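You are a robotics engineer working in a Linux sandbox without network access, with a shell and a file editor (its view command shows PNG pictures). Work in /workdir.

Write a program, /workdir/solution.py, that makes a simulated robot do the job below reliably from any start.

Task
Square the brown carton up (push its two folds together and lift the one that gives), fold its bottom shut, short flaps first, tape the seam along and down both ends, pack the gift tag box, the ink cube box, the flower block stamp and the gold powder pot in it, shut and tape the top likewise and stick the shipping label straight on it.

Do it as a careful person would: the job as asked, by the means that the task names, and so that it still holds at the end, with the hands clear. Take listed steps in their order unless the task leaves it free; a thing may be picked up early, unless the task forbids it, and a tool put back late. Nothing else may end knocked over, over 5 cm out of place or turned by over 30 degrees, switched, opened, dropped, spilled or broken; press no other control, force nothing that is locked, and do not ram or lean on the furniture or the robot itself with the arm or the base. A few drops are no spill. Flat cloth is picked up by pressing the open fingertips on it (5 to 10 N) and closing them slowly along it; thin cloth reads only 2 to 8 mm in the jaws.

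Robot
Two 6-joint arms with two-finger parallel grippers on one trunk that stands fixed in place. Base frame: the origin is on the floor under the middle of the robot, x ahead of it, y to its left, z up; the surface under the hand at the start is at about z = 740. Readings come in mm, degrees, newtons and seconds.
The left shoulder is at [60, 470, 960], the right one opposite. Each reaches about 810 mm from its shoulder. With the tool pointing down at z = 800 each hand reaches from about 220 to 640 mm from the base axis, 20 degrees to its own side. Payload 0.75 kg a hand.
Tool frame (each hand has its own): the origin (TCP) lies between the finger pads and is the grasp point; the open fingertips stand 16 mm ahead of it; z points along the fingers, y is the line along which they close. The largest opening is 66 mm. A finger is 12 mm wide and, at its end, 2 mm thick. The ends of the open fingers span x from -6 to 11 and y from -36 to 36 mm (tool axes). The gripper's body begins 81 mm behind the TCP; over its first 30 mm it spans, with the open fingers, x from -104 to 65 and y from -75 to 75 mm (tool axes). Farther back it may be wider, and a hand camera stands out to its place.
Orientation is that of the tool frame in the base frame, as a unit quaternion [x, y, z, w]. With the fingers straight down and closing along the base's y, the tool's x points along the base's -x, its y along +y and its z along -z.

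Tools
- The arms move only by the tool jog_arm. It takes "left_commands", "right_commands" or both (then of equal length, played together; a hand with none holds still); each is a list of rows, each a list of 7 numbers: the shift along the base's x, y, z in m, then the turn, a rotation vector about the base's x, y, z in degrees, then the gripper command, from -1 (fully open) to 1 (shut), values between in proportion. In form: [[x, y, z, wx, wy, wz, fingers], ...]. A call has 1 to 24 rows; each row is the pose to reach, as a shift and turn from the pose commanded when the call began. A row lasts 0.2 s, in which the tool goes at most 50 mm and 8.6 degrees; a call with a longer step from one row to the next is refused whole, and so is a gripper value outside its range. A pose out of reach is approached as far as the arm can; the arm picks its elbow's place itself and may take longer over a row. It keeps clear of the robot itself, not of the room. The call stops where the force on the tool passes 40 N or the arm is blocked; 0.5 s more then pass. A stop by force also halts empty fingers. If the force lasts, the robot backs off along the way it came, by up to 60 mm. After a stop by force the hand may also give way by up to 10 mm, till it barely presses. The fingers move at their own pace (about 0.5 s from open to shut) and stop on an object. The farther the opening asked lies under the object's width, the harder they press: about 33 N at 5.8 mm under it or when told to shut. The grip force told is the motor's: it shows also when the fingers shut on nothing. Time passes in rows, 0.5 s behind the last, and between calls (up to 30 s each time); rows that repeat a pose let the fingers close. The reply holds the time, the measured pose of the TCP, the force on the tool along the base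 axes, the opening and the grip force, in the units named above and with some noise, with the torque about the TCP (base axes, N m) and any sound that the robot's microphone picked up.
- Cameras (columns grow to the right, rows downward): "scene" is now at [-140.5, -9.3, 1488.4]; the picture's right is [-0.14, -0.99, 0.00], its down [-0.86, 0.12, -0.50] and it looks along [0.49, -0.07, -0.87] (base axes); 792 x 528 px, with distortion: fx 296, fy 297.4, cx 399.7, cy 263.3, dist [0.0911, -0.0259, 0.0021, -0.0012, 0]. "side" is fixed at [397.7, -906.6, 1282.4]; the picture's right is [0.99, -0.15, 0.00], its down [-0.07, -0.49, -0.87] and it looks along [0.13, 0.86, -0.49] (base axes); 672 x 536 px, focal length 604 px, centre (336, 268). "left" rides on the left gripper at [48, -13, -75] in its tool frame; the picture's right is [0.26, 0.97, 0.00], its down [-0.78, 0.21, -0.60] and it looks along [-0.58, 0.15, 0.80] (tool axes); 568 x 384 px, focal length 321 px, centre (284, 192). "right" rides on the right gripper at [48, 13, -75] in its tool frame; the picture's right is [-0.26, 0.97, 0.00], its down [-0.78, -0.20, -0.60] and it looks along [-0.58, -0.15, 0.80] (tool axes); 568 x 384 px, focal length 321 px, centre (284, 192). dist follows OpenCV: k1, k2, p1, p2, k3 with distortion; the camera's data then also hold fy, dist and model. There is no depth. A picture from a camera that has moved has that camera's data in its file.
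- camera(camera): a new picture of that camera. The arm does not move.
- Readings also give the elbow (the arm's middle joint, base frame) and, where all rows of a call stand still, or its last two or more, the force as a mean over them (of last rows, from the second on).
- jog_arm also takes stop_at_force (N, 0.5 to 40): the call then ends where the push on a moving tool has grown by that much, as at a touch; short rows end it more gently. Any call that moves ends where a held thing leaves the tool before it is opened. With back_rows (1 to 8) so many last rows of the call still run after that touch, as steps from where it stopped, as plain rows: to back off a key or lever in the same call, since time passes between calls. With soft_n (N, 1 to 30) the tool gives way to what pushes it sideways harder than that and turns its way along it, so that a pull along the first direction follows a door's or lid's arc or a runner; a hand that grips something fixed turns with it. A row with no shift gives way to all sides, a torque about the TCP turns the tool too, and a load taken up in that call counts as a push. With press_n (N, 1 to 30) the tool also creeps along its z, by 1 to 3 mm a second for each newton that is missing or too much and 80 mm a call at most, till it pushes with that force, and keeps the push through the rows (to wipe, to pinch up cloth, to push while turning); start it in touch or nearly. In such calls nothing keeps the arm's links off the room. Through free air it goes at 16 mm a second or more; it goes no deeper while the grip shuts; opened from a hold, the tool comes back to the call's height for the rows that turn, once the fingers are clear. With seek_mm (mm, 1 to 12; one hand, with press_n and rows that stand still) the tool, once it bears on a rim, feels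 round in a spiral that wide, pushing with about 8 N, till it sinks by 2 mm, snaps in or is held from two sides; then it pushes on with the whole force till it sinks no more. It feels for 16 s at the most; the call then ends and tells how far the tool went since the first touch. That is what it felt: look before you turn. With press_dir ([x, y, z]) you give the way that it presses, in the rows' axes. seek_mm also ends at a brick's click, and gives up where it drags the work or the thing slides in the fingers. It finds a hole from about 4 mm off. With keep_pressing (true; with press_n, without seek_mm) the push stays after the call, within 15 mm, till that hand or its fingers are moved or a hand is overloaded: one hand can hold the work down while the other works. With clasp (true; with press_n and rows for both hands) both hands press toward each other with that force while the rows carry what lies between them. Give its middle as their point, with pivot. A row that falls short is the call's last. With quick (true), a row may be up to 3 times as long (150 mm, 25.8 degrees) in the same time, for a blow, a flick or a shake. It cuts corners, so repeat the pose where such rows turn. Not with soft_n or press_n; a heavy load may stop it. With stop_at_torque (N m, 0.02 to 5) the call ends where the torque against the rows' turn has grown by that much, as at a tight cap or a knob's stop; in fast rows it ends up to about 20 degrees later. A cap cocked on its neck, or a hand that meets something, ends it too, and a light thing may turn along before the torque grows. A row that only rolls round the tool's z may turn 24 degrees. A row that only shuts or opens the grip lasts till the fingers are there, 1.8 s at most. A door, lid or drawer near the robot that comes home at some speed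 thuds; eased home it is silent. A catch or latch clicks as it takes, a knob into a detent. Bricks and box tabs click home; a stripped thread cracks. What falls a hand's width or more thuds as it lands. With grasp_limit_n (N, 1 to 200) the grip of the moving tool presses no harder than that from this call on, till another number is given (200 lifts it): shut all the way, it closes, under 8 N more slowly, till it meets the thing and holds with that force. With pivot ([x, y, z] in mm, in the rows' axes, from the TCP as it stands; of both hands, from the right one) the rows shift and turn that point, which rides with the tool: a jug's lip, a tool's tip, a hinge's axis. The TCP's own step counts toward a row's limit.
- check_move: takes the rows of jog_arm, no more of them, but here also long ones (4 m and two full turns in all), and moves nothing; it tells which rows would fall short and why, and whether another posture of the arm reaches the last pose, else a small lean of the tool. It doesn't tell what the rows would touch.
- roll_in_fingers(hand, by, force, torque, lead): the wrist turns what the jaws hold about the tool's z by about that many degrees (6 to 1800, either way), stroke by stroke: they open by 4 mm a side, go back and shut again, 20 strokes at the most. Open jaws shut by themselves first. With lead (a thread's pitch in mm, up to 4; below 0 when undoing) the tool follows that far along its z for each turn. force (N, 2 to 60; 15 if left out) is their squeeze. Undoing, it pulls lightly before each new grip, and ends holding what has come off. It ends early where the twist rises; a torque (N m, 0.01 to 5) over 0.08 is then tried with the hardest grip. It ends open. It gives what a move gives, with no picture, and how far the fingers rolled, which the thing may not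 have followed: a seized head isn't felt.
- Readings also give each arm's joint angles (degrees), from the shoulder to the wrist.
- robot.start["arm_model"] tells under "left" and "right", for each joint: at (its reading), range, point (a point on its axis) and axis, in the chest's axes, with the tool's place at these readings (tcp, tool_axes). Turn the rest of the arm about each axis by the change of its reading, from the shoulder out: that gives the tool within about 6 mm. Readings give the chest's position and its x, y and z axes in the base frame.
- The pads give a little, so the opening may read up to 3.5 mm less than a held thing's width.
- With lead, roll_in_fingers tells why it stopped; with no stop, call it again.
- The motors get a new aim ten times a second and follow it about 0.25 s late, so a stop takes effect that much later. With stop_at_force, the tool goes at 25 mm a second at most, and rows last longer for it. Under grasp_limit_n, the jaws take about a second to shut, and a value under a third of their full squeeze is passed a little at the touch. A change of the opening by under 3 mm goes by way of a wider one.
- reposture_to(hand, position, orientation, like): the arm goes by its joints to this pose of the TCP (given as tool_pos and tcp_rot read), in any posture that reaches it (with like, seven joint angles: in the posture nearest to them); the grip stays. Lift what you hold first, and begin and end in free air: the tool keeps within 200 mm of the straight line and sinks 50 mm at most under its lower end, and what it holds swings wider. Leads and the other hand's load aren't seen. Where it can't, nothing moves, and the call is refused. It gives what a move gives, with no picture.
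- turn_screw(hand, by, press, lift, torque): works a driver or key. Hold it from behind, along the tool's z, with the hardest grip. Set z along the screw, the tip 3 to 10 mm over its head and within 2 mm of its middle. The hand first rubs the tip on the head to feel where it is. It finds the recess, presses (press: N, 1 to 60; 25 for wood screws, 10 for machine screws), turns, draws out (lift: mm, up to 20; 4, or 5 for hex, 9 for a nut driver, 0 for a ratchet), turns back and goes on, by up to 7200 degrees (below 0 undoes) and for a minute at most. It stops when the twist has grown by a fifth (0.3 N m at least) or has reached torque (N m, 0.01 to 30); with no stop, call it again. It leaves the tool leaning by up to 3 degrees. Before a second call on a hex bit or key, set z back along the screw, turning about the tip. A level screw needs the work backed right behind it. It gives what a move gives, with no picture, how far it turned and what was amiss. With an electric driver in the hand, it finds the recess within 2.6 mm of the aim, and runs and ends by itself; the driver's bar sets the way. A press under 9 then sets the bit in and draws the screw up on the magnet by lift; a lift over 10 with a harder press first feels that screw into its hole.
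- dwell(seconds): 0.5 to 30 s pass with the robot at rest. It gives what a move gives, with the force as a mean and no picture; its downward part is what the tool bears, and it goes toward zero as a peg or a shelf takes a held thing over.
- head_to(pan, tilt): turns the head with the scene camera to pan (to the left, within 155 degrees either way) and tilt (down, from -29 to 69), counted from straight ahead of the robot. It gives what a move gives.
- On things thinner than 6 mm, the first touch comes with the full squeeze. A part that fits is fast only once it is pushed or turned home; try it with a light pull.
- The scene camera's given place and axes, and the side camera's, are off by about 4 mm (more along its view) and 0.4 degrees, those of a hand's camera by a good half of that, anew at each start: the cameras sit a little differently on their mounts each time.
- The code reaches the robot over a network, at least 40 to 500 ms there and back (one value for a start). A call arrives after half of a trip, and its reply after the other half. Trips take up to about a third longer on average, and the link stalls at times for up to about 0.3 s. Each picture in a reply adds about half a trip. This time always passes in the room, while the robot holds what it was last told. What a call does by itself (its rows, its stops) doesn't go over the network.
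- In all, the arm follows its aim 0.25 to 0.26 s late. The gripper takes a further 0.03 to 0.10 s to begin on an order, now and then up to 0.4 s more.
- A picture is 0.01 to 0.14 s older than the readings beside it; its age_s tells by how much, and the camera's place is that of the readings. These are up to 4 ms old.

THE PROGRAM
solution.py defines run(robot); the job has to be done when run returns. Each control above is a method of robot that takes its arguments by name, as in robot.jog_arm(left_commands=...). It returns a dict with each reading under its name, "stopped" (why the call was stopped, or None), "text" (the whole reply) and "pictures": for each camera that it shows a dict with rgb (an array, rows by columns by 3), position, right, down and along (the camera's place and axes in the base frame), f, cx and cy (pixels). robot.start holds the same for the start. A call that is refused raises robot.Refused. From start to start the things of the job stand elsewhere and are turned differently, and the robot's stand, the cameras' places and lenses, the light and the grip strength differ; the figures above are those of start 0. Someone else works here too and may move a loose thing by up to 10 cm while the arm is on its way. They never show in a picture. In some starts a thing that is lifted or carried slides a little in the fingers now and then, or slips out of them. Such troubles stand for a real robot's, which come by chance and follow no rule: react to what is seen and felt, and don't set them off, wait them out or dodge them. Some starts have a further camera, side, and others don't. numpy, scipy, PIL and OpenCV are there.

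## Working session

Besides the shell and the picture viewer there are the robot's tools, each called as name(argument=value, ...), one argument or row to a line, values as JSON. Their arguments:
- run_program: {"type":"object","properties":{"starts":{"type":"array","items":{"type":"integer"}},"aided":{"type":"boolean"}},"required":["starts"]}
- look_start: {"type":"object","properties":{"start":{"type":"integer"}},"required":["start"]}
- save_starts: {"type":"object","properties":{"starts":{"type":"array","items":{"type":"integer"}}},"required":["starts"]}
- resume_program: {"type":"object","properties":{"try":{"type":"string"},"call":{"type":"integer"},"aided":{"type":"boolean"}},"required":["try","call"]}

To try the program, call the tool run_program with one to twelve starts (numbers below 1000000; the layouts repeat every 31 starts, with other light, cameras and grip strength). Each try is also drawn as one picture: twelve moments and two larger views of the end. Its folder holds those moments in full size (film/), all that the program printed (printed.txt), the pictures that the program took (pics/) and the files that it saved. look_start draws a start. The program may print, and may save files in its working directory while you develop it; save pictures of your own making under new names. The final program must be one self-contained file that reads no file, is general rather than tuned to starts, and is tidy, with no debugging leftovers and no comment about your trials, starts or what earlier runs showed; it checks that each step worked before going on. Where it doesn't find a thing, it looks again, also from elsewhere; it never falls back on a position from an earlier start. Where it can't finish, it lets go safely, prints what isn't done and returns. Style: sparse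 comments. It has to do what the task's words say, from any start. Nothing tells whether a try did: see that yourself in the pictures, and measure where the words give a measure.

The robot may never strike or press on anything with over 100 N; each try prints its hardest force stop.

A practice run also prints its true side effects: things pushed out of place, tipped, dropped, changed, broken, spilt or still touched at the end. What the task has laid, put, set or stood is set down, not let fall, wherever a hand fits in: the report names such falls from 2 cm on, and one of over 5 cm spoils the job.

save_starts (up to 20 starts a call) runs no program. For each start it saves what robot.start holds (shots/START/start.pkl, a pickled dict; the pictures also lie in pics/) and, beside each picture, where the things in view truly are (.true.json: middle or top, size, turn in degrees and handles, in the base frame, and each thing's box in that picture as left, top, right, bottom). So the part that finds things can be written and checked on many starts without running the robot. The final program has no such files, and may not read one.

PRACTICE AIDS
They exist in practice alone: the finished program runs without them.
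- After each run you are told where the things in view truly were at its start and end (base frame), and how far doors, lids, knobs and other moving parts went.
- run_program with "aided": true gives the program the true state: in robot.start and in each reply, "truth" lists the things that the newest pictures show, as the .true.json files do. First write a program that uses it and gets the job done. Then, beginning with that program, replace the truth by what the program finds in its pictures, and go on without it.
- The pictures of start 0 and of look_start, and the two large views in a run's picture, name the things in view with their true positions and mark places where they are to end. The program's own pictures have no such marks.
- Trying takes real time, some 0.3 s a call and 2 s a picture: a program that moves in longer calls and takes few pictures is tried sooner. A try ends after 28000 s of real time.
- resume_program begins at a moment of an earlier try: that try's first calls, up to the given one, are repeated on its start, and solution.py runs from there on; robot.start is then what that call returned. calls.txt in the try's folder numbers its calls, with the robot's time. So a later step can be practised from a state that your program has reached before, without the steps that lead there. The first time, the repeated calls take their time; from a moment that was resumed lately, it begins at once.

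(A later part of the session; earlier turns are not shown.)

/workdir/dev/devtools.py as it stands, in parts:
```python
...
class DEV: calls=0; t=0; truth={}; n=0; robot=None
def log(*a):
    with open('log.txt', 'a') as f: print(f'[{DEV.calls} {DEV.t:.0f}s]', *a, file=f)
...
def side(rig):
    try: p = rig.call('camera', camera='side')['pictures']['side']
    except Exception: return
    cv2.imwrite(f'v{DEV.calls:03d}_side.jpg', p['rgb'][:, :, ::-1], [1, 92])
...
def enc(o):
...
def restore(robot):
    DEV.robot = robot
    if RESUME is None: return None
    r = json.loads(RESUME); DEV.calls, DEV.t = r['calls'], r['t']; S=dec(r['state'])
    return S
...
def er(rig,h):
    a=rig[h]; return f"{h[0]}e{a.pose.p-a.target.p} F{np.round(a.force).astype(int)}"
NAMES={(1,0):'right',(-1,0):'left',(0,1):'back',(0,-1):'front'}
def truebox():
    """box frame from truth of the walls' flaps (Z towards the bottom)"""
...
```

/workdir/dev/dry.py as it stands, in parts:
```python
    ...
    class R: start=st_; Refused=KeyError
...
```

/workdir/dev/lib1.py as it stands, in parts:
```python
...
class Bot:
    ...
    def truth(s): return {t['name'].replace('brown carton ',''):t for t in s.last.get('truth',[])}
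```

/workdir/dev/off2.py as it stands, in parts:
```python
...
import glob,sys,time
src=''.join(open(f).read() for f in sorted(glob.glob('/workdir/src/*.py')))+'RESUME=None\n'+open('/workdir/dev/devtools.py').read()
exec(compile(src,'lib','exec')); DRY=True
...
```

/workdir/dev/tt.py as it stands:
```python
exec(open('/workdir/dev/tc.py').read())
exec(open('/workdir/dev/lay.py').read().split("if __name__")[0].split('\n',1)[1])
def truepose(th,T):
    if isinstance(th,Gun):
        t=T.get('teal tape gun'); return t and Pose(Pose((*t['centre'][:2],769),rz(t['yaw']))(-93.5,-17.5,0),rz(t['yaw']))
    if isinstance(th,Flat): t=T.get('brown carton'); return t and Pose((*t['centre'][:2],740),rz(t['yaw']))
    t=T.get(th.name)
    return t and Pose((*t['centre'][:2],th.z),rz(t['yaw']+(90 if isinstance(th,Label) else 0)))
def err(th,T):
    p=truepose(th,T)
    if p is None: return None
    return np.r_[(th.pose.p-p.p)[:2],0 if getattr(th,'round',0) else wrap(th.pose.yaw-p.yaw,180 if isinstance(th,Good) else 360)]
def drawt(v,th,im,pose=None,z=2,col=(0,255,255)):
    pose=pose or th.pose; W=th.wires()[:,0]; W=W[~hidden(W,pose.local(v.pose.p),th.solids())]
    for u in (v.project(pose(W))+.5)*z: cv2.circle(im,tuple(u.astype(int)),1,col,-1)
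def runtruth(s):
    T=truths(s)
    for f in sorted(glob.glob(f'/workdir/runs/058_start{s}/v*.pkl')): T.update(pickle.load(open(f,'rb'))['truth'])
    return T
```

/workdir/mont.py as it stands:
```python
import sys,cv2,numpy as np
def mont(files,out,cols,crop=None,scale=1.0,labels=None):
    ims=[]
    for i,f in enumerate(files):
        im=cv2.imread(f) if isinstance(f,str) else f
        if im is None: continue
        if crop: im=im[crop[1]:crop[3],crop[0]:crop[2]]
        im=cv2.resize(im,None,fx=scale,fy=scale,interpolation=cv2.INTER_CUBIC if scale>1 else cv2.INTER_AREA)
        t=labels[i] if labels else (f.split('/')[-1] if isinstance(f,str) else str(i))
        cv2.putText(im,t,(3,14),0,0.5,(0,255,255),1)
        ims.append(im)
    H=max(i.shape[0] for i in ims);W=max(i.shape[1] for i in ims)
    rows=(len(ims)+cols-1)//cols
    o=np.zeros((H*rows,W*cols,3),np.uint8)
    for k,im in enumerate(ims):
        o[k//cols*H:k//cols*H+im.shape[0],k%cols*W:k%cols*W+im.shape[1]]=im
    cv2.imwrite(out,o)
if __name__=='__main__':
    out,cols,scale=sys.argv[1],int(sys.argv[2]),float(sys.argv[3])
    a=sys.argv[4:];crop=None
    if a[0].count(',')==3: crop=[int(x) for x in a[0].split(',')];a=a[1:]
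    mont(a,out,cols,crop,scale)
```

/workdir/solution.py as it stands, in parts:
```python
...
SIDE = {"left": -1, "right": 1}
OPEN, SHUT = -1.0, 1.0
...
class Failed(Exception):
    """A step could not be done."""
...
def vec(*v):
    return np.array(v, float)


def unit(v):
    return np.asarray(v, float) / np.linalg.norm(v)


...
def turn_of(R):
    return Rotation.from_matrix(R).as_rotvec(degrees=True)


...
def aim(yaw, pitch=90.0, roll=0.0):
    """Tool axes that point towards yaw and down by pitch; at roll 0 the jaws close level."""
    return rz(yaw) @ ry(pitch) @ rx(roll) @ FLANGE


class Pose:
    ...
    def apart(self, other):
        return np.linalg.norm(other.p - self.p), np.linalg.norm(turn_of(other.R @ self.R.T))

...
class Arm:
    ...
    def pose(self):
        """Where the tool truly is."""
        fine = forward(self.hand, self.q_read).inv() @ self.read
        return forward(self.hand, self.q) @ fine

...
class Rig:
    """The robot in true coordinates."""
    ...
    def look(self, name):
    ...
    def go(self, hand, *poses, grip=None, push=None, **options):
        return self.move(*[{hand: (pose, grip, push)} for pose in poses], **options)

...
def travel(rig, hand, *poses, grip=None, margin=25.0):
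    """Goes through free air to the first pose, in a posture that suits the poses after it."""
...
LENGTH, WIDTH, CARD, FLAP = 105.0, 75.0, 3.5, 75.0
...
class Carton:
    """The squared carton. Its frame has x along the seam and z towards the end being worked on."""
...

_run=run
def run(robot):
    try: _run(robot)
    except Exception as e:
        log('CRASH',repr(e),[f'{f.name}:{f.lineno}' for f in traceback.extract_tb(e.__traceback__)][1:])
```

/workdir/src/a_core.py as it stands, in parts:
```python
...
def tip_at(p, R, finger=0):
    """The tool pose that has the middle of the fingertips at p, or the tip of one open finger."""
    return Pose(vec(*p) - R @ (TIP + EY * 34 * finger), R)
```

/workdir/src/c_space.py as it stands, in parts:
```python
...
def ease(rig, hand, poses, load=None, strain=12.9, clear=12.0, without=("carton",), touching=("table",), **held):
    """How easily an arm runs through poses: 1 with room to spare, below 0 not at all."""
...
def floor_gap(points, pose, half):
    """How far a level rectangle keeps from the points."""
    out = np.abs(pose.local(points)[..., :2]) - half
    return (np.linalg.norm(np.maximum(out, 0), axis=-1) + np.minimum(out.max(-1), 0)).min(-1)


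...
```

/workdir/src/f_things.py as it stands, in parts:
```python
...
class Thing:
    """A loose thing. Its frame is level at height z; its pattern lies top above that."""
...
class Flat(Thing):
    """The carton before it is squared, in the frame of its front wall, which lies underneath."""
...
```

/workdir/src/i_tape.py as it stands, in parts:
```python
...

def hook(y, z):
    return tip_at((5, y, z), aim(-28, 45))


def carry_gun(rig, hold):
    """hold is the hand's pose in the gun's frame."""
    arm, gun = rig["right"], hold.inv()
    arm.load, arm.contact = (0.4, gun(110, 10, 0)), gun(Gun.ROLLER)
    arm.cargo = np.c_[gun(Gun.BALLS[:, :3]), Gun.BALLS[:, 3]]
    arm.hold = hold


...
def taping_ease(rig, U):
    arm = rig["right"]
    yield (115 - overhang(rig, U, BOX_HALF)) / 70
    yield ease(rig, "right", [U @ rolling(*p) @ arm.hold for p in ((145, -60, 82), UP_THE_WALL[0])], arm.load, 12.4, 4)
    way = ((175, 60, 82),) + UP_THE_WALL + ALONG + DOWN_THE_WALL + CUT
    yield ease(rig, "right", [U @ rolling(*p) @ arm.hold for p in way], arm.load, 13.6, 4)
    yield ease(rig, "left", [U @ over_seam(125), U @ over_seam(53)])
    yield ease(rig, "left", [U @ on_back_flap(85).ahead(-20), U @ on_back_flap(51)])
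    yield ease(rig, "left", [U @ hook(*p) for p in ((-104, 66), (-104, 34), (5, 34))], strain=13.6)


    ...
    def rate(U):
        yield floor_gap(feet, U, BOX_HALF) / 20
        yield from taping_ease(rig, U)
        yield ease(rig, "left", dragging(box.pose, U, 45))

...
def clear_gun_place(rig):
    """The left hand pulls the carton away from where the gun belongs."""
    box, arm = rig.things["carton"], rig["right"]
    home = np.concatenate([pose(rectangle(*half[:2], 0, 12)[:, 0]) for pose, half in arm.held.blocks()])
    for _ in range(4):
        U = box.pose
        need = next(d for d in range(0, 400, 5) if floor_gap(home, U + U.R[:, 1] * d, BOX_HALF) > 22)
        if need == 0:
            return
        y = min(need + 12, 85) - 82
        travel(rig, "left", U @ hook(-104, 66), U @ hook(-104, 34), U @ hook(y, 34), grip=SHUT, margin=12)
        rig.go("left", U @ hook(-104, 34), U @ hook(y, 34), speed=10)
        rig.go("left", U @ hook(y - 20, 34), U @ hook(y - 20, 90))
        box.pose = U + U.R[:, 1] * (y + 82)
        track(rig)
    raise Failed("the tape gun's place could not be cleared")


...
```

```bash
cd /workdir; python3 - <<'E'
s=open('/workdir/src/i_tape.py').read()
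a=s.index("def hook("); b=s.index("def carry_gun")
s=s[:a]+'''def hooking(U, s, far):
    """The left hand's tips reach over the carton and pull its front wall, at s, towards its middle."""
    touch = vec(s, -WIDTH - 7, 34)
    end = touch + unit([-s, WIDTH + 7, 0]) * far
    way = (touch + (0, -22, 32), touch + (0, -22, 0), touch, end, end + (0, -20, 0), end + (0, -20, 45))
    return [U @ tip_at(p, aim(-28, 45)) for p in way]


'''+s[b:]
s=s.replace('''ease(rig, "left", [U @ hook(*p) for p in ((-104, 66), (-104, 34), (5, 34))], strain=13.6)''','''ease(rig, "left", hooking(U, 0, 85), strain=13.6)''')
a=s.index("    for _ in range(4):\n        U = box.pose\n        need"); b=s.index('    raise Failed("the tape gun\'s place')
s=s[:a]+'''    for _ in range(6):
        U = box.pose
        if floor_gap(home, U, BOX_HALF) > 18:
            return
        goal = unit(U.R.T @ vec(440 - U.p[0], 150, 0))
        strokes = []
        for s in sorted((0, 20, 35, 50, 60), key=lambda s: -unit([-s, WIDTH + 7, 0]) @ goal):
            way = U.R @ unit([-s, WIDTH + 7, 0])
            far = next((d for d in range(0, 85, 5) if floor_gap(home, U + way * d, BOX_HALF) > 34), 85)
            strokes.append((hooking(U, s, far), U + way * far))
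        poses, end = choose(strokes, lambda stroke: [1.5 * ease(rig, "left", stroke[0], strain=13.6)], "to pull the carton")
        travel(rig, "left", *poses, grip=SHUT, margin=12)
        rig.go("left", *poses[1:], speed=10)
        box.pose = end
        track(rig, reach=35)
'''+s[b:]
open('/workdir/src/i_tape.py','w').write(s)
E
cat > dev/full.py <<'E'
FIRST,LAST=%FIRST%,%LAST%
def state(rig):
    """belief against truth"""
    box=rig.things.get('carton'); T=DEV.truth
    if isinstance(box,Flat):
        t=T.get('brown carton'); th=[T[n]['now'] for n in ('left wall','right wall') if n in T]
        return f"flat {box.pose.p[:2]} y{box.pose.yaw:.0f} a{box.angle:.0f} true {t and (t['centre'],t['yaw'])} {th}"
    if box is None: return ''
    out=f"box {box.pose.p[:2].round()} y{box.pose.yaw:.0f} {[int(box.flaps[n,1]) for n in (LEFT,RIGHT,FRONT,BACK)]}"
    if sum('flap' in k or 'wall' in k for k in T)>=3:
        B=truebox(); M=B.R.T@box.pose.R; flip=np.round(M)
        if abs(abs(np.linalg.det(flip))-1)<.1:
            fl=[]
            for n in (LEFT,RIGHT,FRONT,BACK):
                m=flip@vec(*n,1); k=f"{NAMES.get((round(m[0]),round(m[1])))} {'bottom' if m[2]>0 else 'top'} flap"; fl.append(int(T[k]['now']) if k in T else '?')
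            th=[T[n]['now'] for n in ('left wall','right wall') if n in T]
            out+=f" err {box.pose.p-B.p} {turn_of(box.pose.R@(B.R@flip).T).round()} true {fl} th{round(th[0]) if th else '?'}"
        else: out+=f' LOST {B.p} {turn_of(B.R)}'
    return out
def caller():
    f=sys._getframe(2); return f'{f.f_code.co_name}:{f.f_lineno}'
import sys
_track=track; _fit=Carton.fit
def _dfit(self,*a):
    r=_fit(self,*a); DEV.q=f'q{r[1]:.2f} n{r[2]:.0f}'; return r
Carton.fit=_dfit
def track(rig,*a,**k):
    before=rig.things['carton'].pose
    try: return _track(rig,*a,**k)
    finally:
        T=DEV.truth
        if SIDEPICS: side(rig); DEV.truth={**DEV.truth,**T}
        log(caller(),DEV.q,f"d{before.apart(rig.things['carton'].pose)[0]:.0f}",state(rig))
_ffind=Flat.find
def _dffind(self,views,*a):
    ok=_ffind(self,views,*a); 
    if DEV.rig.things.get('carton') is self:
        T=DEV.truth
        if SIDEPICS: side(DEV.rig); DEV.truth={**DEV.truth,**T}
        log(caller(),ok,self.fits,state(DEV.rig))
    return ok
Flat.find=_dffind
_tfind=Thing.find
def _dtfind(self,views,*a):
    before=self.pose; ok=_tfind(self,views,*a); t=DEV.truth.get({'tape gun':'teal tape gun'}.get(self.name,self.name))
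    if before is not None or not ok:
        log(caller(),self.name,ok,self.pose and (self.pose(93.5,17.5,0) if isinstance(self,Gun) else self.pose.p)[:2],self.pose and round(self.pose.yaw),before and f'd{before.apart(self.pose)[0]:.0f}','true',t and (t['centre'],t['yaw']))
    return ok
Thing.find=_dtfind
_choose=choose
def choose(options,rate,purpose):
    c=_choose(options,rate,purpose); r=min(rate(c))
    if r<0.8: log('choose',purpose,round(r,1))
    return c
SIDEPICS=%SIDE%
def run(robot):
    S=restore(robot); rig=DEV.rig=S['rig'] if S else Rig(robot); first=S['next'] if S else 0
    for i in range(first,min(LAST+1,len(STEPS))):
        name,step=STEPS[i]
        try: step(rig)
        except Failed as e:
            log('FAILED',name,e,[f'{f.name}:{f.lineno}' for f in traceback.extract_tb(e.__traceback__)][1:],er(rig,'left'),er(rig,'right')); side(rig); rig.look('scene'); log(state(rig)); return
        log('DONE',i,name,'real',round(time.time()-_T0)); json.dump({'calls':DEV.calls,'t':DEV.t,'state':enc({'rig':rig,'next':i+1})},open(f'ck_{i}.json','w'))
E
cat > build.py <<'E'
import sys,glob,json,os
# build.py final | exp [run ckpt]   env: LAST, SIDE
src=''.join(open(f).read() for f in sorted(glob.glob('/workdir/src/*.py')))
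if sys.argv[1]=='final': out=src.rstrip()+'\n'
else:
    res=None
    if len(sys.argv)>2:
        d=glob.glob(f'/workdir/runs/{sys.argv[2]}*')[0]; res=open(f'{d}/ck_{sys.argv[3]}.json').read(); j=json.loads(res)
        print('try',d.split('/')[-1],'call',j['calls'],'t',j['t'],[l.strip() for l in open(d+'/calls.txt') if l.split()[0]==str(j['calls'])])
    exp=open(f'/workdir/dev/{sys.argv[1]}.py').read()
    if sys.argv[1]!='full': exp=open('/workdir/dev/full.py').read()+exp
    exp=exp.replace('%FIRST%','0').replace('%LAST%',os.environ.get('LAST','99')).replace('%SIDE%',os.environ.get('SIDE','1'))
    out=src+f'RESUME={res!r}\n'+open('/workdir/dev/devtools.py').read()+exp
    out+='''
_run=run
def run(robot):
    try: _run(robot)
    except Exception as e:
        log('CRASH',repr(e),[f'{f.name}:{f.lineno}' for f in traceback.extract_tb(e.__traceback__)][1:])
'''
compile(out,'s','exec'); open('/workdir/solution.py','w').write(out)
E
python3 dev/dry.py 6 14 19 21 27 | cut -c1-200; LAST=3 python3 build.py full
```

```text
6 mat [452. 112.] F [440. 225.] -90 [363, 3109] 9s
fake gun
14 mat [500. 116.] F [461. 254.] -74 [368, 3125] 10s
19 mat [460. 116.] F [506.1 222.9] -101 [370, 3166] 9s
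21 mat [448. 112.] F [400. 215.] -108 [362, 3091] 9s
    to slide the carton #0 [0.4] 0s
27 mat [512. 120.] F [447. 225.] -81 [358, 3071] 8s
```

run_program(
  starts=[1,3,6,26],
  aided=true,
)

```text
start 1: the program ran to its end; ended at 149 s after 74 calls; force stops 0; side effects: none; picture: runs/059_start1/film.png
truly, at the start (base frame, mm): brown carton middle [486.0, 75.0, 742.0], turned -84.0 degrees; gift tag box middle [414.0, 386.0, 763.0], turned 177.0 degrees; brown carton inside top [446.0, 71.0, 818.0], turned -84.0 degrees; ink cube box middle [417.0, 456.0, 761.0], turned 177.0 degrees; flower block stamp middle [410.0, 312.0, 761.0], turned 177.0 degrees; gold powder pot middle [407.0, 240.0, 768.0], turned 177.0 degrees; shipping label middle [450.0, -440.0, 815.0], turned -112.0 degrees; brown carton back bottom flap middle [417.0, -82.0, 751.0], turned to 0.0 degrees (shut 90.0, open 0.0); brown carton right bottom flap middle [424.0, -112.0, 744.0], turned to -0.0 degrees (shut 90.0, open 0.0); brown carton front bottom flap middle [402.0, 67.0, 742.0], turned to 0.0 degrees (shut 90.0, open 0.0); brown carton left bottom flap middle [403.0, 97.0, 748.0], turned to 0.0 degrees (shut 90.0, open 0.0); brown carton back wall middle [500.0, -74.0, 751.0], turned to 178.0 degrees (shut 90.0, open 0.0); brown carton right wall middle [503.0, -104.0, 744.0], turned to 2.0 degrees (shut 90.0, open 0.0); brown carton left wall middle [483.0, 105.0, 748.0], turned to 2.0 degrees (shut 90.0, open 0.0); brown carton back top flap middle [584.0, -66.0, 751.0], turned to 0.0 degrees (shut 90.0, open 0.0); order board middle [412.0, 348.0, 744.0], turned 177.0 degrees
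truly, at the end (base frame, mm): brown carton middle [444.0, 63.0, 742.0], turned -78.0 degrees; gift tag box middle [414.0, 386.0, 763.0], turned 177.0 degrees; brown carton inside top [406.0, 54.0, 818.0], turned -78.0 degrees; ink cube box middle [417.0, 456.0, 761.0], turned 177.0 degrees; flower block stamp middle [410.0, 312.0, 761.0], turned 177.0 degrees; gold powder pot middle [407.0, 240.0, 768.0], turned 177.0 degrees; shipping label middle [450.0, -440.0, 815.0], turned -112.0 degrees; brown carton back wall middle [475.0, -81.0, 777.0], turned to 167.8 degrees (shut 90.0, open 0.0); brown carton back top flap middle [557.0, -63.0, 777.0], turned to -0.0 degrees (shut 90.0, open 0.0); brown carton back bottom flap middle [393.0, -98.0, 778.0], turned to -1.1 degrees (shut 90.0, open 0.0); brown carton right wall middle [482.0, -112.0, 758.0], turned to 12.2 degrees (shut 90.0, open 0.0); brown carton left wall middle [438.0, 94.0, 761.0], turned to 12.2 degrees (shut 90.0, open 0.0); brown carton right top flap middle [560.0, -95.0, 758.0], turned to -0.0 degrees (shut 90.0, open 0.0); order board middle [412.0, 348.0, 744.0], turned 177.0 degrees; brown carton left bottom flap middle [360.0, 77.0, 762.0], turned to -0.2 degrees (shut 90.0, open 0.0); brown carton right bottom flap middle [404.0, -129.0, 758.0], turned to 1.0 degrees (shut 90.0, open 0.0)
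truly, parts that move: brown carton back bottom flap turns from 90 (shut) to 0 (open) degrees: 0 at the start, -1.1 to 0 on the way, -1.1 at the end; brown carton right bottom flap turns from 90 (shut) to 0 (open) degrees: -0 at the start, -0.1 to 3.2 on the way, 1 at the end; brown carton front bottom flap turns from 90 (shut) to 0 (open) degrees: 0 at the start, -0.1 to 0.6 on the way, 0.6 at the end; brown carton left bottom flap turns from 90 (shut) to 0 (open) degrees: 0 at the start, -0.2 to 0.1 on the way, -0.2 at the end; brown carton back wall turns from 90 (shut) to 0 (open) degrees: 178 at the start, 134.3 to 178 on the way, 167.8 at the end; brown carton right wall turns from 90 (shut) to 0 (open) degrees: 2 at the start, 2 to 45.7 on the way, 12.2 at the end; brown carton left wall turns from 90 (shut) to 0 (open) degrees: 2 at the start, 2 to 45.7 on the way, 12.2 at the end; brown carton back top flap turns from 90 (shut) to 0 (open) degrees: 0 at the start, 0 to 0 on the way, -0 at the end

start 3: the program ran to its end; ended at 67 s after 45 calls; force stops 0; side effects: none; picture: runs/059_start3/film.png
truly, at the start (base frame, mm): gift tag box middle [372.0, 370.0, 763.0], turned -16.0 degrees; brown carton inside top [452.0, 124.0, 818.0], turned -179.0 degrees; ink cube box middle [353.0, 303.0, 761.0], turned -16.0 degrees; flower block stamp middle [391.0, 442.0, 761.0], turned -16.0 degrees; gold powder pot middle [411.0, 511.0, 768.0], turned -16.0 degrees; shipping label middle [362.0, -410.0, 815.0], turned -69.0 degrees; brown carton back top flap middle [305.0, -3.0, 751.0], turned to 0.0 degrees (shut 90.0, open 0.0); brown carton right top flap middle [275.0, 0.0, 744.0], turned to -0.0 degrees (shut 90.0, open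 0.0); brown carton back wall middle [303.0, 81.0, 751.0], turned to 178.0 degrees (shut 90.0, open 0.0); brown carton back bottom flap middle [301.0, 165.0, 751.0], turned to 0.0 degrees (shut 90.0, open 0.0); brown carton front top flap middle [455.0, 1.0, 742.0], turned to 0.0 degrees (shut 90.0, open 0.0); brown carton left top flap middle [485.0, 5.0, 748.0], turned to 0.0 degrees (shut 90.0, open 0.0); order board middle [382.0, 407.0, 744.0], turned -16.0 degrees; brown carton left wall middle [483.0, 85.0, 748.0], turned to 2.0 degrees (shut 90.0, open 0.0); brown carton front bottom flap middle [451.0, 168.0, 742.0], turned to 0.0 degrees (shut 90.0, open 0.0); teal tape gun middle [419.0, -223.0, 769.0], turned 5.0 degrees
truly, at the end (base frame, mm): gift tag box middle [372.0, 370.0, 763.0], turned -16.0 degrees; brown carton inside top [452.0, 124.0, 818.0], turned -179.0 degrees; ink cube box middle [353.0, 303.0, 761.0], turned -16.0 degrees; flower block stamp middle [391.0, 442.0, 761.0], turned -16.0 degrees; gold powder pot middle [411.0, 511.0, 768.0], turned -16.0 degrees; shipping label middle [362.0, -410.0, 815.0], turned -69.0 degrees; brown carton left bottom flap middle [482.0, 165.0, 748.0], turned to 0.0 degrees (shut 90.0, open 0.0); brown carton front bottom flap middle [451.0, 168.0, 742.0], turned to 0.0 degrees (shut 90.0, open 0.0); brown carton left wall middle [483.0, 85.0, 748.0], turned to 2.0 degrees (shut 90.0, open 0.0); brown carton back bottom flap middle [301.0, 165.0, 751.0], turned to 0.0 degrees (shut 90.0, open 0.0); brown carton left top flap middle [485.0, 5.0, 748.0], turned to 0.0 degrees (shut 90.0, open 0.0); brown carton front top flap middle [455.0, 1.0, 742.0], turned to 0.0 degrees (shut 90.0, open 0.0); brown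 carton back wall middle [303.0, 81.0, 751.0], turned to 178.0 degrees (shut 90.0, open 0.0); order board middle [382.0, 407.0, 744.0], turned -16.0 degrees; brown carton back top flap middle [305.0, -3.0, 751.0], turned to 0.0 degrees (shut 90.0, open 0.0); brown carton right top flap middle [275.0, 0.0, 744.0], turned to -0.0 degrees (shut 90.0, open 0.0)
truly, parts that move: brown carton back top flap turns from 90 (shut) to 0 (open) degrees: 0 at the start, 0 to 0 on the way, 0 at the end; brown carton right top flap turns from 90 (shut) to 0 (open) degrees: -0 at the start, -0 to -0 on the way, -0 at the end; brown carton back wall turns from 90 (shut) to 0 (open) degrees: 178 at the start, 178 to 178 on the way, 178 at the end; brown carton back bottom flap turns from 90 (shut) to 0 (open) degrees: 0 at the start, 0 to 0 on the way, 0 at the end; brown carton front top flap turns from 90 (shut) to 0 (open) degrees: 0 at the start, 0 to 0 on the way, 0 at the end; brown carton left top flap turns from 90 (shut) to 0 (open) degrees: 0 at the start, 0 to 0 on the way, 0 at the end; brown carton left wall turns from 90 (shut) to 0 (open) degrees: 2 at the start, 2 to 2 on the way, 2 at the end; brown carton front bottom flap turns from 90 (shut) to 0 (open) degrees: 0 at the start, 0 to 0 on the way, 0 at the end

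start 6: the program ran to its end; ended at 208 s after 104 calls; force stops 0; side effects: wc carton back bottom is still touched; picture: runs/059_start6/film.png
truly, at the start (base frame, mm): brown carton middle [440.0, 225.0, 742.0], turned -90.0 degrees; gift tag box middle [366.0, 570.0, 763.0], turned -178.0 degrees; brown carton inside top [400.0, 225.0, 818.0], turned -90.0 degrees; ink cube box middle [364.0, 640.0, 761.0], turned -178.0 degrees; flower block stamp middle [369.0, 496.0, 761.0], turned -178.0 degrees; gold powder pot middle [372.0, 424.0, 768.0], turned -178.0 degrees; shipping label middle [464.0, -295.0, 815.0], turned -90.0 degrees; brown carton back bottom flap middle [356.0, 75.0, 751.0], turned to 0.0 degrees (shut 90.0, open 0.0); brown carton right bottom flap middle [360.0, 45.0, 744.0], turned to -0.0 degrees (shut 90.0, open 0.0); brown carton back wall middle [440.0, 75.0, 751.0], turned to 178.0 degrees (shut 90.0, open 0.0); brown carton front bottom flap middle [356.0, 225.0, 742.0], turned to 0.0 degrees (shut 90.0, open 0.0); brown carton left bottom flap middle [360.0, 255.0, 748.0], turned to 0.0 degrees (shut 90.0, open 0.0); order board middle [368.0, 532.0, 744.0], turned -178.0 degrees; brown carton back top flap middle [524.0, 75.0, 751.0], turned to 0.0 degrees (shut 90.0, open 0.0); brown carton right top flap middle [520.0, 45.0, 744.0], turned to -0.0 degrees (shut 90.0, open 0.0); teal tape gun middle [450.0, -140.0, 769.0], turned 0.0 degrees
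truly, at the end (base frame, mm): brown carton middle [384.0, 136.0, 875.0], turned -94.0 degrees; gift tag box middle [366.0, 570.0, 763.0], turned -178.0 degrees; brown carton inside top [457.0, 126.0, 920.0], turned -94.0 degrees; ink cube box middle [364.0, 640.0, 761.0], turned -178.0 degrees; flower block stamp middle [369.0, 496.0, 761.0], turned -178.0 degrees; gold powder pot middle [372.0, 424.0, 768.0], turned -178.0 degrees; shipping label middle [464.0, -295.0, 815.0], turned -90.0 degrees; brown carton back bottom flap middle [526.0, 84.0, 966.0], turned to -1.4 degrees (shut 90.0, open 0.0); brown carton right bottom flap middle [444.0, 1.0, 944.0], turned to 0.8 degrees (shut 90.0, open 0.0); brown carton back wall middle [532.0, 95.0, 883.0], turned to 102.0 degrees (shut 90.0, open 0.0); brown carton right wall middle [451.0, 10.0, 865.0], turned to 78.0 degrees (shut 90.0, open 0.0); brown carton left bottom flap middle [453.0, 190.0, 960.0], turned to 37.5 degrees (shut 90.0, open 0.0); brown carton front bottom flap middle [373.0, 127.0, 957.0], turned to -6.4 degrees (shut 90.0, open 0.0); brown carton left wall middle [466.0, 221.0, 892.0], turned to 78.0 degrees (shut 90.0, open 0.0); brown carton back top flap middle [539.0, 105.0, 800.0], turned to 0.0 degrees (shut 90.0, open 0.0); brown carton right top flap middle [458.0, 20.0, 786.0], turned to 1.1 degrees (shut 90.0, open 0.0)
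truly, parts that move: brown carton back bottom flap turns from 90 (shut) to 0 (open) degrees: 0 at the start, -1.4 to 2.5 on the way, -1.4 at the end; brown carton right bottom flap turns from 90 (shut) to 0 (open) degrees: -0 at the start, -1.5 to 4.5 on the way, 0.8 at the end; brown carton back wall turns from 90 (shut) to 0 (open) degrees: 178 at the start, 87.7 to 178 on the way, 102 at the end; brown carton front bottom flap turns from 90 (shut) to 0 (open) degrees: 0 at the start, -10.9 to 0.3 on the way, -6.4 at the end; brown carton left bottom flap turns from 90 (shut) to 0 (open) degrees: 0 at the start, 0 to 64.5 on the way, 37.5 at the end; brown carton back top flap turns from 90 (shut) to 0 (open) degrees: 0 at the start, 0 to 0 on the way, 0 at the end; brown carton right top flap turns from 90 (shut) to 0 (open) degrees: -0 at the start, -0 to 1.1 on the way, 1.1 at the end; brown carton left wall turns from 90 (shut) to 0 (open) degrees: 2 at the start, 2 to 92.3 on the way, 78 at the end

start 26: the program ran to its end; ended at 60 s after 39 calls; force stops 0; side effects: none; picture: runs/059_start26/film.png
truly, at the start (base frame, mm): gift tag box middle [361.0, 436.0, 763.0], turned -160.0 degrees; brown carton inside top [301.0, 10.0, 818.0], turned -16.0 degrees; ink cube box middle [337.0, 502.0, 761.0], turned -160.0 degrees; flower block stamp middle [387.0, 367.0, 761.0], turned -160.0 degrees; gold powder pot middle [412.0, 299.0, 768.0], turned -160.0 degrees; shipping label middle [404.0, -452.0, 815.0], turned -111.0 degrees; brown carton left bottom flap middle [261.0, -20.0, 748.0], turned to 0.0 degrees (shut 90.0, open 0.0); brown carton front bottom flap middle [289.0, -32.0, 742.0], turned to 0.0 degrees (shut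 90.0, open 0.0); brown carton left wall middle [283.0, 57.0, 748.0], turned to 2.0 degrees (shut 90.0, open 0.0); brown carton back bottom flap middle [433.0, -73.0, 751.0], turned to 0.0 degrees (shut 90.0, open 0.0); brown carton left top flap middle [305.0, 133.0, 748.0], turned to 0.0 degrees (shut 90.0, open 0.0); brown carton back wall middle [456.0, 7.0, 751.0], turned to 178.0 degrees (shut 90.0, open 0.0); brown carton front top flap middle [335.0, 129.0, 742.0], turned to 0.0 degrees (shut 90.0, open 0.0); brown carton right bottom flap middle [463.0, -78.0, 744.0], turned to -0.0 degrees (shut 90.0, open 0.0); order board middle [375.0, 401.0, 744.0], turned -160.0 degrees; brown carton back top flap middle [479.0, 88.0, 751.0], turned to 0.0 degrees (shut 90.0, open 0.0)
truly, at the end (base frame, mm): brown carton middle [312.0, 48.0, 742.0], turned -16.0 degrees; gift tag box middle [361.0, 436.0, 763.0], turned -160.0 degrees; brown carton inside top [301.0, 10.0, 818.0], turned -16.0 degrees; ink cube box middle [337.0, 502.0, 761.0], turned -160.0 degrees; flower block stamp middle [387.0, 367.0, 761.0], turned -160.0 degrees; gold powder pot middle [412.0, 299.0, 768.0], turned -160.0 degrees; shipping label middle [404.0, -452.0, 815.0], turned -111.0 degrees; label feeder middle [429.0, -461.0, 777.0], turned -111.0 degrees; order board middle [375.0, 401.0, 744.0], turned -160.0 degrees; teal tape gun middle [414.0, -270.0, 769.0], turned -10.0 degrees; teal napkin middle [622.0, 504.0, 764.0], its own corners [[545.0, 573.0, 744.0], [537.0, 450.0, 769.0], [699.0, 447.0, 753.0], [710.0, 573.0, 773.0]], 31% lying open; purple napkin middle [620.0, -585.0, 766.0], its own corners [[522.0, -517.0, 747.0], [578.0, -604.0, 793.0], [692.0, -642.0, 769.0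], [675.0, -517.0, 754.0]], 29% lying open
truly, parts that move: brown carton left bottom flap turns from 90 (shut) to 0 (open) degrees: 0 at the start, 0 to 0 on the way, 0 at the end; brown carton front bottom flap turns from 90 (shut) to 0 (open) degrees: 0 at the start, 0 to 0 on the way, 0 at the end; brown carton left wall turns from 90 (shut) to 0 (open) degrees: 2 at the start, 2 to 2 on the way, 2 at the end; brown carton back bottom flap turns from 90 (shut) to 0 (open) degrees: 0 at the start, 0 to 0 on the way, 0 at the end; brown carton left top flap turns from 90 (shut) to 0 (open) degrees: 0 at the start, 0 to 0 on the way, 0 at the end; brown carton back wall turns from 90 (shut) to 0 (open) degrees: 178 at the start, 178 to 178 on the way, 178 at the end; brown carton front top flap turns from 90 (shut) to 0 (open) degrees: 0 at the start, 0 to 0 on the way, 0 at the end; brown carton right bottom flap turns from 90 (shut) to 0 (open) degrees: -0 at the start, -0 to -0 on the way, -0 at the end
```

```bash
cd /workdir; cat > logs.sh <<'E'
#!/bin/bash
# logs.sh run [tail]
for D in /workdir/runs/$1*; do echo "== ${D##*/}"; tail -${2:-99} $D/log.txt | cut -c1-${W:-230}; tail -3 $D/printed.txt 2>/dev/null; done
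E
chmod +x logs.sh; ./logs.sh 059
```

```text
== 059_start1
[32 48s] DONE 0 find the things real 85
[38 62s] still_there:1535 True [56, -1, 57] flat [495.7  77.6] y-84 a2 true ([486.0, 75.0, 742.0], -84.0) [2.0, 2.0]
[51 88s] <genexpr>:1385 True [33, -1, 32] flat [493.  76.] y-85 a18 true ([494.0, 75.0, 742.0], -85.0) [13.5, 13.5]
[58 102s] still_there:1535 True [54, -34, 58] flat [494.6  76.2] y-85 a16 true ([494.0, 75.0, 742.0], -85.0) [13.5]
[72 143s] lock:1579 q0.09 n447 d0 box [495.  76.] y-85 [0, 0, 0, 0] err [31.4 96.3 66.9] [-19.   1.  -7.] true [0, 1, '?', -1] th12
[72 143s] FAILED square the carton the carton is not as it should be ['square_carton:1596', 'lock:1579', 'track:2265', 'track:1432', 'require:25'] le[ 2.1 -0.4  1. ] F[-1  2  4] re[ -7.    0.7 -19.7] F[-3 -2  2]
[74 143s] box [495.  76.] y-85 [0, 0, 0, 0] err [31.4 96.3 66.9] [-19.   1.  -7.] true [0, 1, '?', -1] th12
== 059_start26
[37 59s] FAILED find the things the right arm could not be calibrated ['survey:1391', 'calibrate:721'] le[ 3.5 -0.4  7.4] F[2 1 1] re[ 1.2 -0.3  0.3] F[-6  2 -4]
[39 59s] 
== 059_start3
[42 58s] DONE 0 find the things real 106
[43 66s] FAILED square the carton there is no room to slide the carton ['square_carton:1594', 'slide:1523', 'choose:2288', 'choose:924', 'require:25'] le[ 1.3 -0.1 -0.4] F[-7  5  2] re[-1.6 -0.7 -0.2] F[5 0 1]
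[45 66s] flat [462.7  90.5] y-177 a2 true None [2.0]
== 059_start6
[30 44s] DONE 0 find the things real 81
[31 51s] choose to slide the carton 0.3
[36 57s] still_there:1535 True [40, 12, 40] flat [430.2 224.5] y-90 a2 true ([440.0, 225.0, 742.0], -90.0) [2.0, 2.0]
[43 74s] <genexpr>:1385 True [62, 24, 63] flat [491.  197.8] y-98 a2 true ([501.0, 197.0, 742.0], -99.0) []
[50 87s] still_there:1535 True [73, 1, 71] flat [492.  197.8] y-99 a2 true ([501.0, 197.0, 742.0], -99.0) [2.0]
[63 111s] <genexpr>:1385 True [46, 10, 47] flat [496.6 198.1] y-100 a13 true ([506.0, 197.0, 742.0], -100.0) [13.3, 13.3]
[69 122s] still_there:1535 True [61, -22, 59] flat [493.4 197.4] y-99 a14 true ([506.0, 197.0, 742.0], -100.0) [13.3]
[82 160s] lock:1579 q0.54 n216 d14 box [503. 207.] y-97 [0, 0, 0, 0] err [-9.7  2.1 -0.3] [0. 0. 1.] true [0, -1, 0, 0] th92
[91 173s] lock:1587 q0.45 n416 d56 box [527. 157.] y-111 [78, 0, -6, 0] err [-10.4  -6.3  -1.3] [-2. -0.  1.] true [46, -1, -2, 0] th84
[91 173s] DONE 1 square the carton real 341
[94 188s] stand_up:1614 q0.49 n208 d1 box [527. 156.] y-111 [78, 0, -6, 0] err [-10.4  -7.2  -1.3] [-2. -0.  1.] true [46, -1, -2, 0] th84
[102 200s] stand_up:1621 q0.23 n403 d0 box [440.  80.] y-90 [78, 0, -6, 0] err [-39.1 -48.3 -15.3] [-6.  9. 17.] true [39, 4, -10, 1] th73
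[102 200s] FAILED stand it up the carton is not as it should be ['stand_up:1621', 'track:2265', 'track:1432', 'require:25'] le[ 2.9  6.2 22. ] F[-5 12 19] re[ 63.5 -59.4   4.8] F[ 15 -21  -5]
[104 200s] box [440.  80.] y-90 [78, 0, -6, 0] err [-19.  -34.2 -17.6] [-7.  5.  8.] true [37, 0, -6, -1] th78
```

```bash
cd /workdir; ls runs/059_start1 runs/059_start6 runs/059_start6/film | head -100 | tr '\n' ' '; python3 mont.py v/a.png 3 1.0 130,60,560,420 runs/059_start6/v0{70,83,92,95,103}_side.jpg runs/059_start1/v073_side.jpg
```

```text
runs/059_start1: calls.txt ck_0.json film film.png log.txt pics printed.txt solution.py v003_scene.jpg v003_scene.pkl v005_left.jpg v005_left.pkl v007_left.jpg v007_left.pkl v009_left.jpg v009_left.pkl v011_left.jpg v011_left.pkl v013_left.jpg v013_left.pkl v015_left.jpg v015_left.pkl v018_right.jpg v018_right.pkl v020_right.jpg v020_right.pkl v022_right.jpg v022_right.pkl v024_right.jpg v024_right.pkl v026_right.jpg v026_right.pkl v028_right.jpg v028_right.pkl v030_right.jpg v030_right.pkl v032_scene.jpg v032_scene.pkl v035_scene.jpg v035_scene.pkl v036_left.jpg v036_left.pkl v037_right.jpg v037_right.pkl v038_side.jpg v050_scene.jpg v050_scene.pkl v051_side.jpg v055_scene.jpg v055_scene.pkl v056_left.jpg v056_left.pkl v057_right.jpg v057_right.pkl v058_side.jpg v069_scene.jpg v069_scene.pkl v070_left.jpg v070_left.pkl v071_right.jpg v071_right.pkl v072_side.jpg v073_side.jpg v074_scene.jpg v074_scene.pkl  runs/059_start6: calls.txt ck_0.json ck_1.json film film.png log.txt pics printed.txt solution.py v003_scene.jpg v003_scene.pkl v005_left.jpg v005_left.pkl v007_left.jpg v007_left.pkl v009_left.jpg v009_left.pkl v011_left.jpg v011_left.pkl v013_left.jpg v013_left.pkl v015_left.jpg v015_left.pkl v018_right.jpg v018_right.pkl v020_right.jpg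 v020_right.pkl v022_right.jpg v022_right.pkl v024_right.jpg v024_right.pkl v026_right.jpg [ WARN:0@0.017] global loadsave.cpp:275 findDecoder imread_('runs/059_start6/v070_side.jpg'): can't open/read file: check file path/integrity
[ WARN:0@0.017] global loadsave.cpp:275 findDecoder imread_('runs/059_start6/v083_side.jpg'): can't open/read file: check file path/integrity
[ WARN:0@0.017] global loadsave.cpp:275 findDecoder imread_('runs/059_start6/v092_side.jpg'): can't open/read file: check file path/integrity
[ WARN:0@0.017] global loadsave.cpp:275 findDecoder imread_('runs/059_start6/v095_side.jpg'): can't open/read file: check file path/integrity
[ WARN:0@0.017] global loadsave.cpp:275 findDecoder imread_('runs/059_start6/v0103_side.jpg'): can't open/read file: check file path/integrity
```

View /workdir/runs/059_start1/film.png

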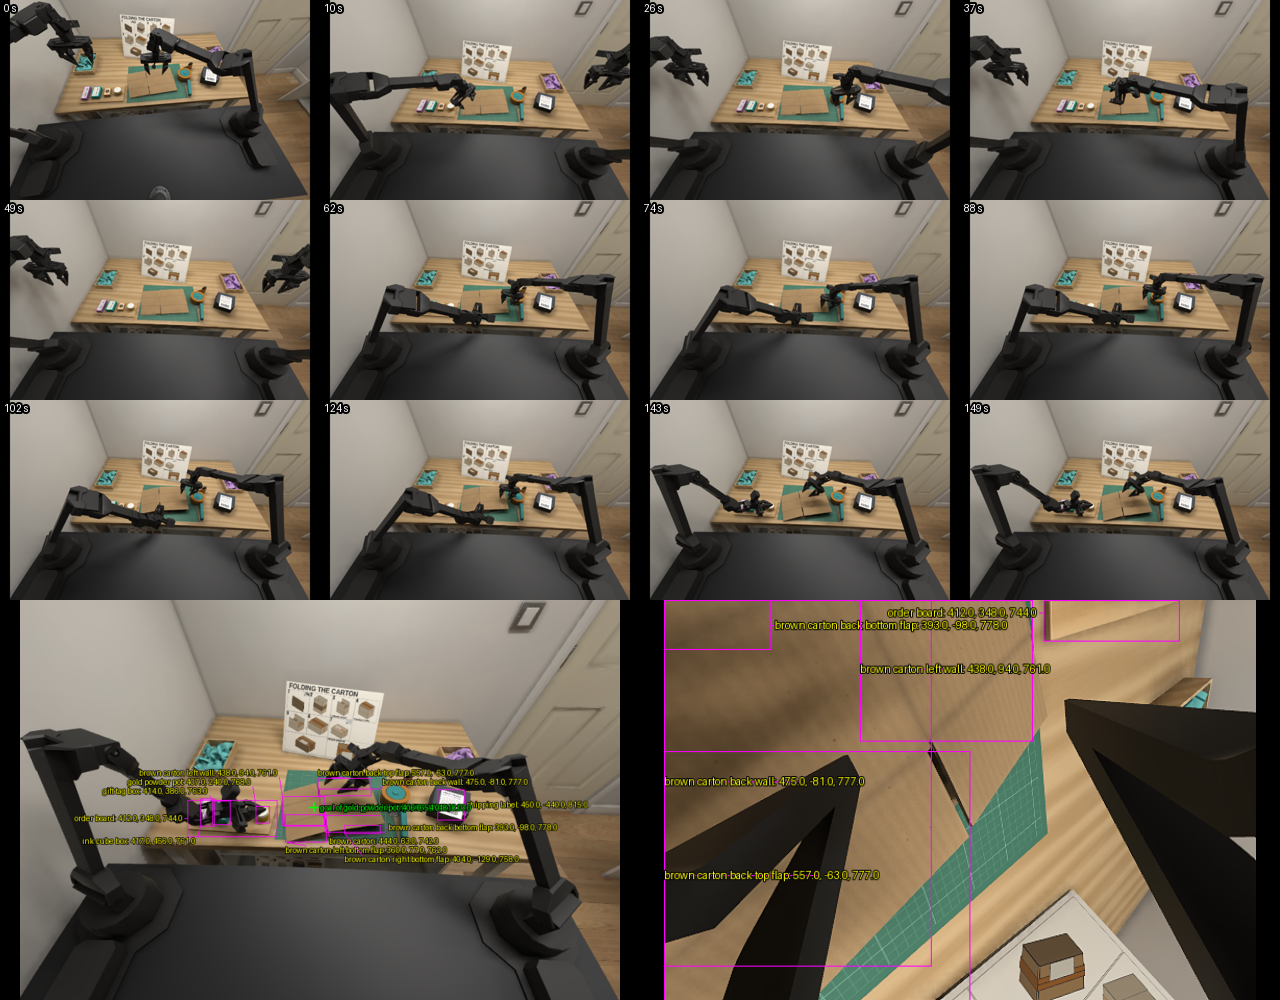

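```bash
cd /workdir; ls runs/059_start6/film runs/059_start6/v0[89]*.jpg runs/059_start6/v1*.jpg | tr '\n' ' '; python3 - <<'E'
import mont,glob,cv2
D='runs/059_start6/'
f=[D+'v082_scene.jpg',D+'v089_scene.jpg',D+'v100_scene.jpg']
ims=[cv2.resize(cv2.imread(x)[150:350,230:530],None,fx=1.9,fy=1.9,interpolation=cv2.INTER_CUBIC) for x in f if glob.glob(x)]
ims+=[cv2.imread(x) for x in sorted(glob.glob(D+'v09*_left.jpg')+glob.glob(D+'v09*_right.jpg'))]
mont.mont(ims,'v/a.png',3)
E
sed -n 76,92p runs/059_start6/calls.txt | cut -c1-100
```

```text
runs/059_start6/v081_scene.jpg runs/059_start6/v082_side.jpg runs/059_start6/v088_scene.jpg runs/059_start6/v089_left.jpg runs/059_start6/v090_right.jpg runs/059_start6/v091_side.jpg runs/059_start6/v093_scene.jpg runs/059_start6/v094_side.jpg runs/059_start6/v099_scene.jpg runs/059_start6/v100_left.jpg runs/059_start6/v101_right.jpg runs/059_start6/v102_side.jpg runs/059_start6/v103_side.jpg runs/059_start6/v104_scene.jpg  runs/059_start6/film: 00_0s.png 01_13s.png 02_38s.png 03_51s.png 04_63s.png 05_81s.png 06_93s.png 07_120s.png 08_145s.png 09_170s.png 10_200s.png 11_208s.png 76 149.0 s jog_arm
77 150.6 s jog_arm
78 152.4 s jog_arm
79 157.9 s jog_arm
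80 160.3 s jog_arm
81 160.5 s camera
82 161.0 s camera
83 165.7 s jog_arm
84 167.5 s jog_arm
85 170.2 s jog_arm
86 172.0 s jog_arm
87 173.4 s jog_arm
88 173.6 s camera
89 174.6 s camera
90 174.8 s camera
91 182.8 s camera
92 188.5 s jog_arm
```

View /workdir/v/a.png

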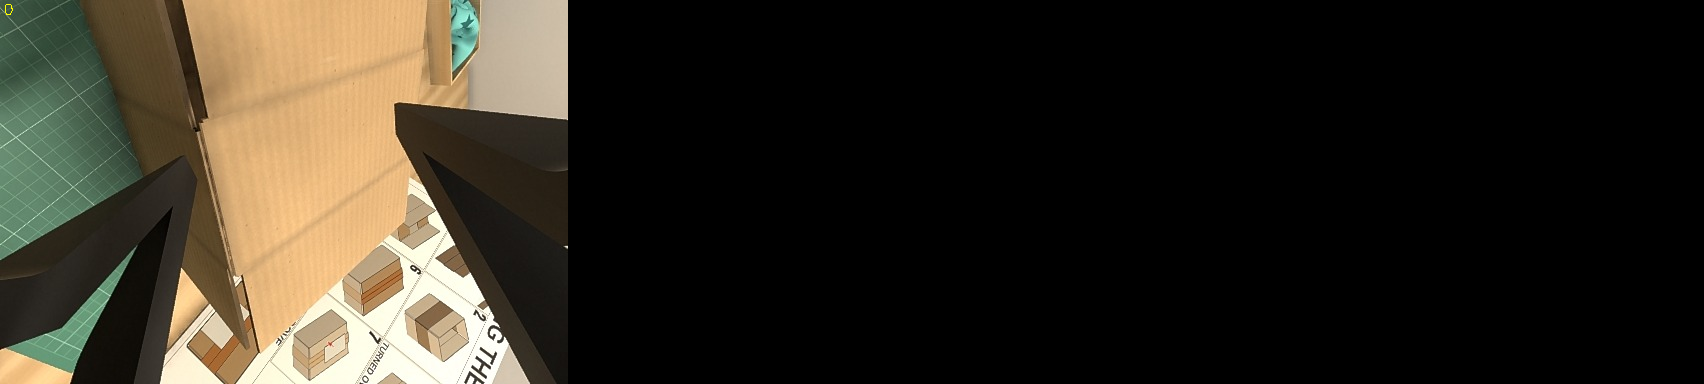

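```bash
cd /workdir; python3 mont.py v/a.png 3 1.1 150,60,560,400 runs/059_start6/v0{69,82,91}_side.jpg runs/059_start6/v10[23]_side.jpg; python3 - <<'E'
import cv2,mont
a=cv2.imread('v/a.png'); b=cv2.imread('runs/059_start6/v089_left.jpg'); b=cv2.resize(b,(451,305)); a[374:374+305,902:902+451]=b; cv2.imwrite('v/a.png',a)
E
```

```text
(no output)
```

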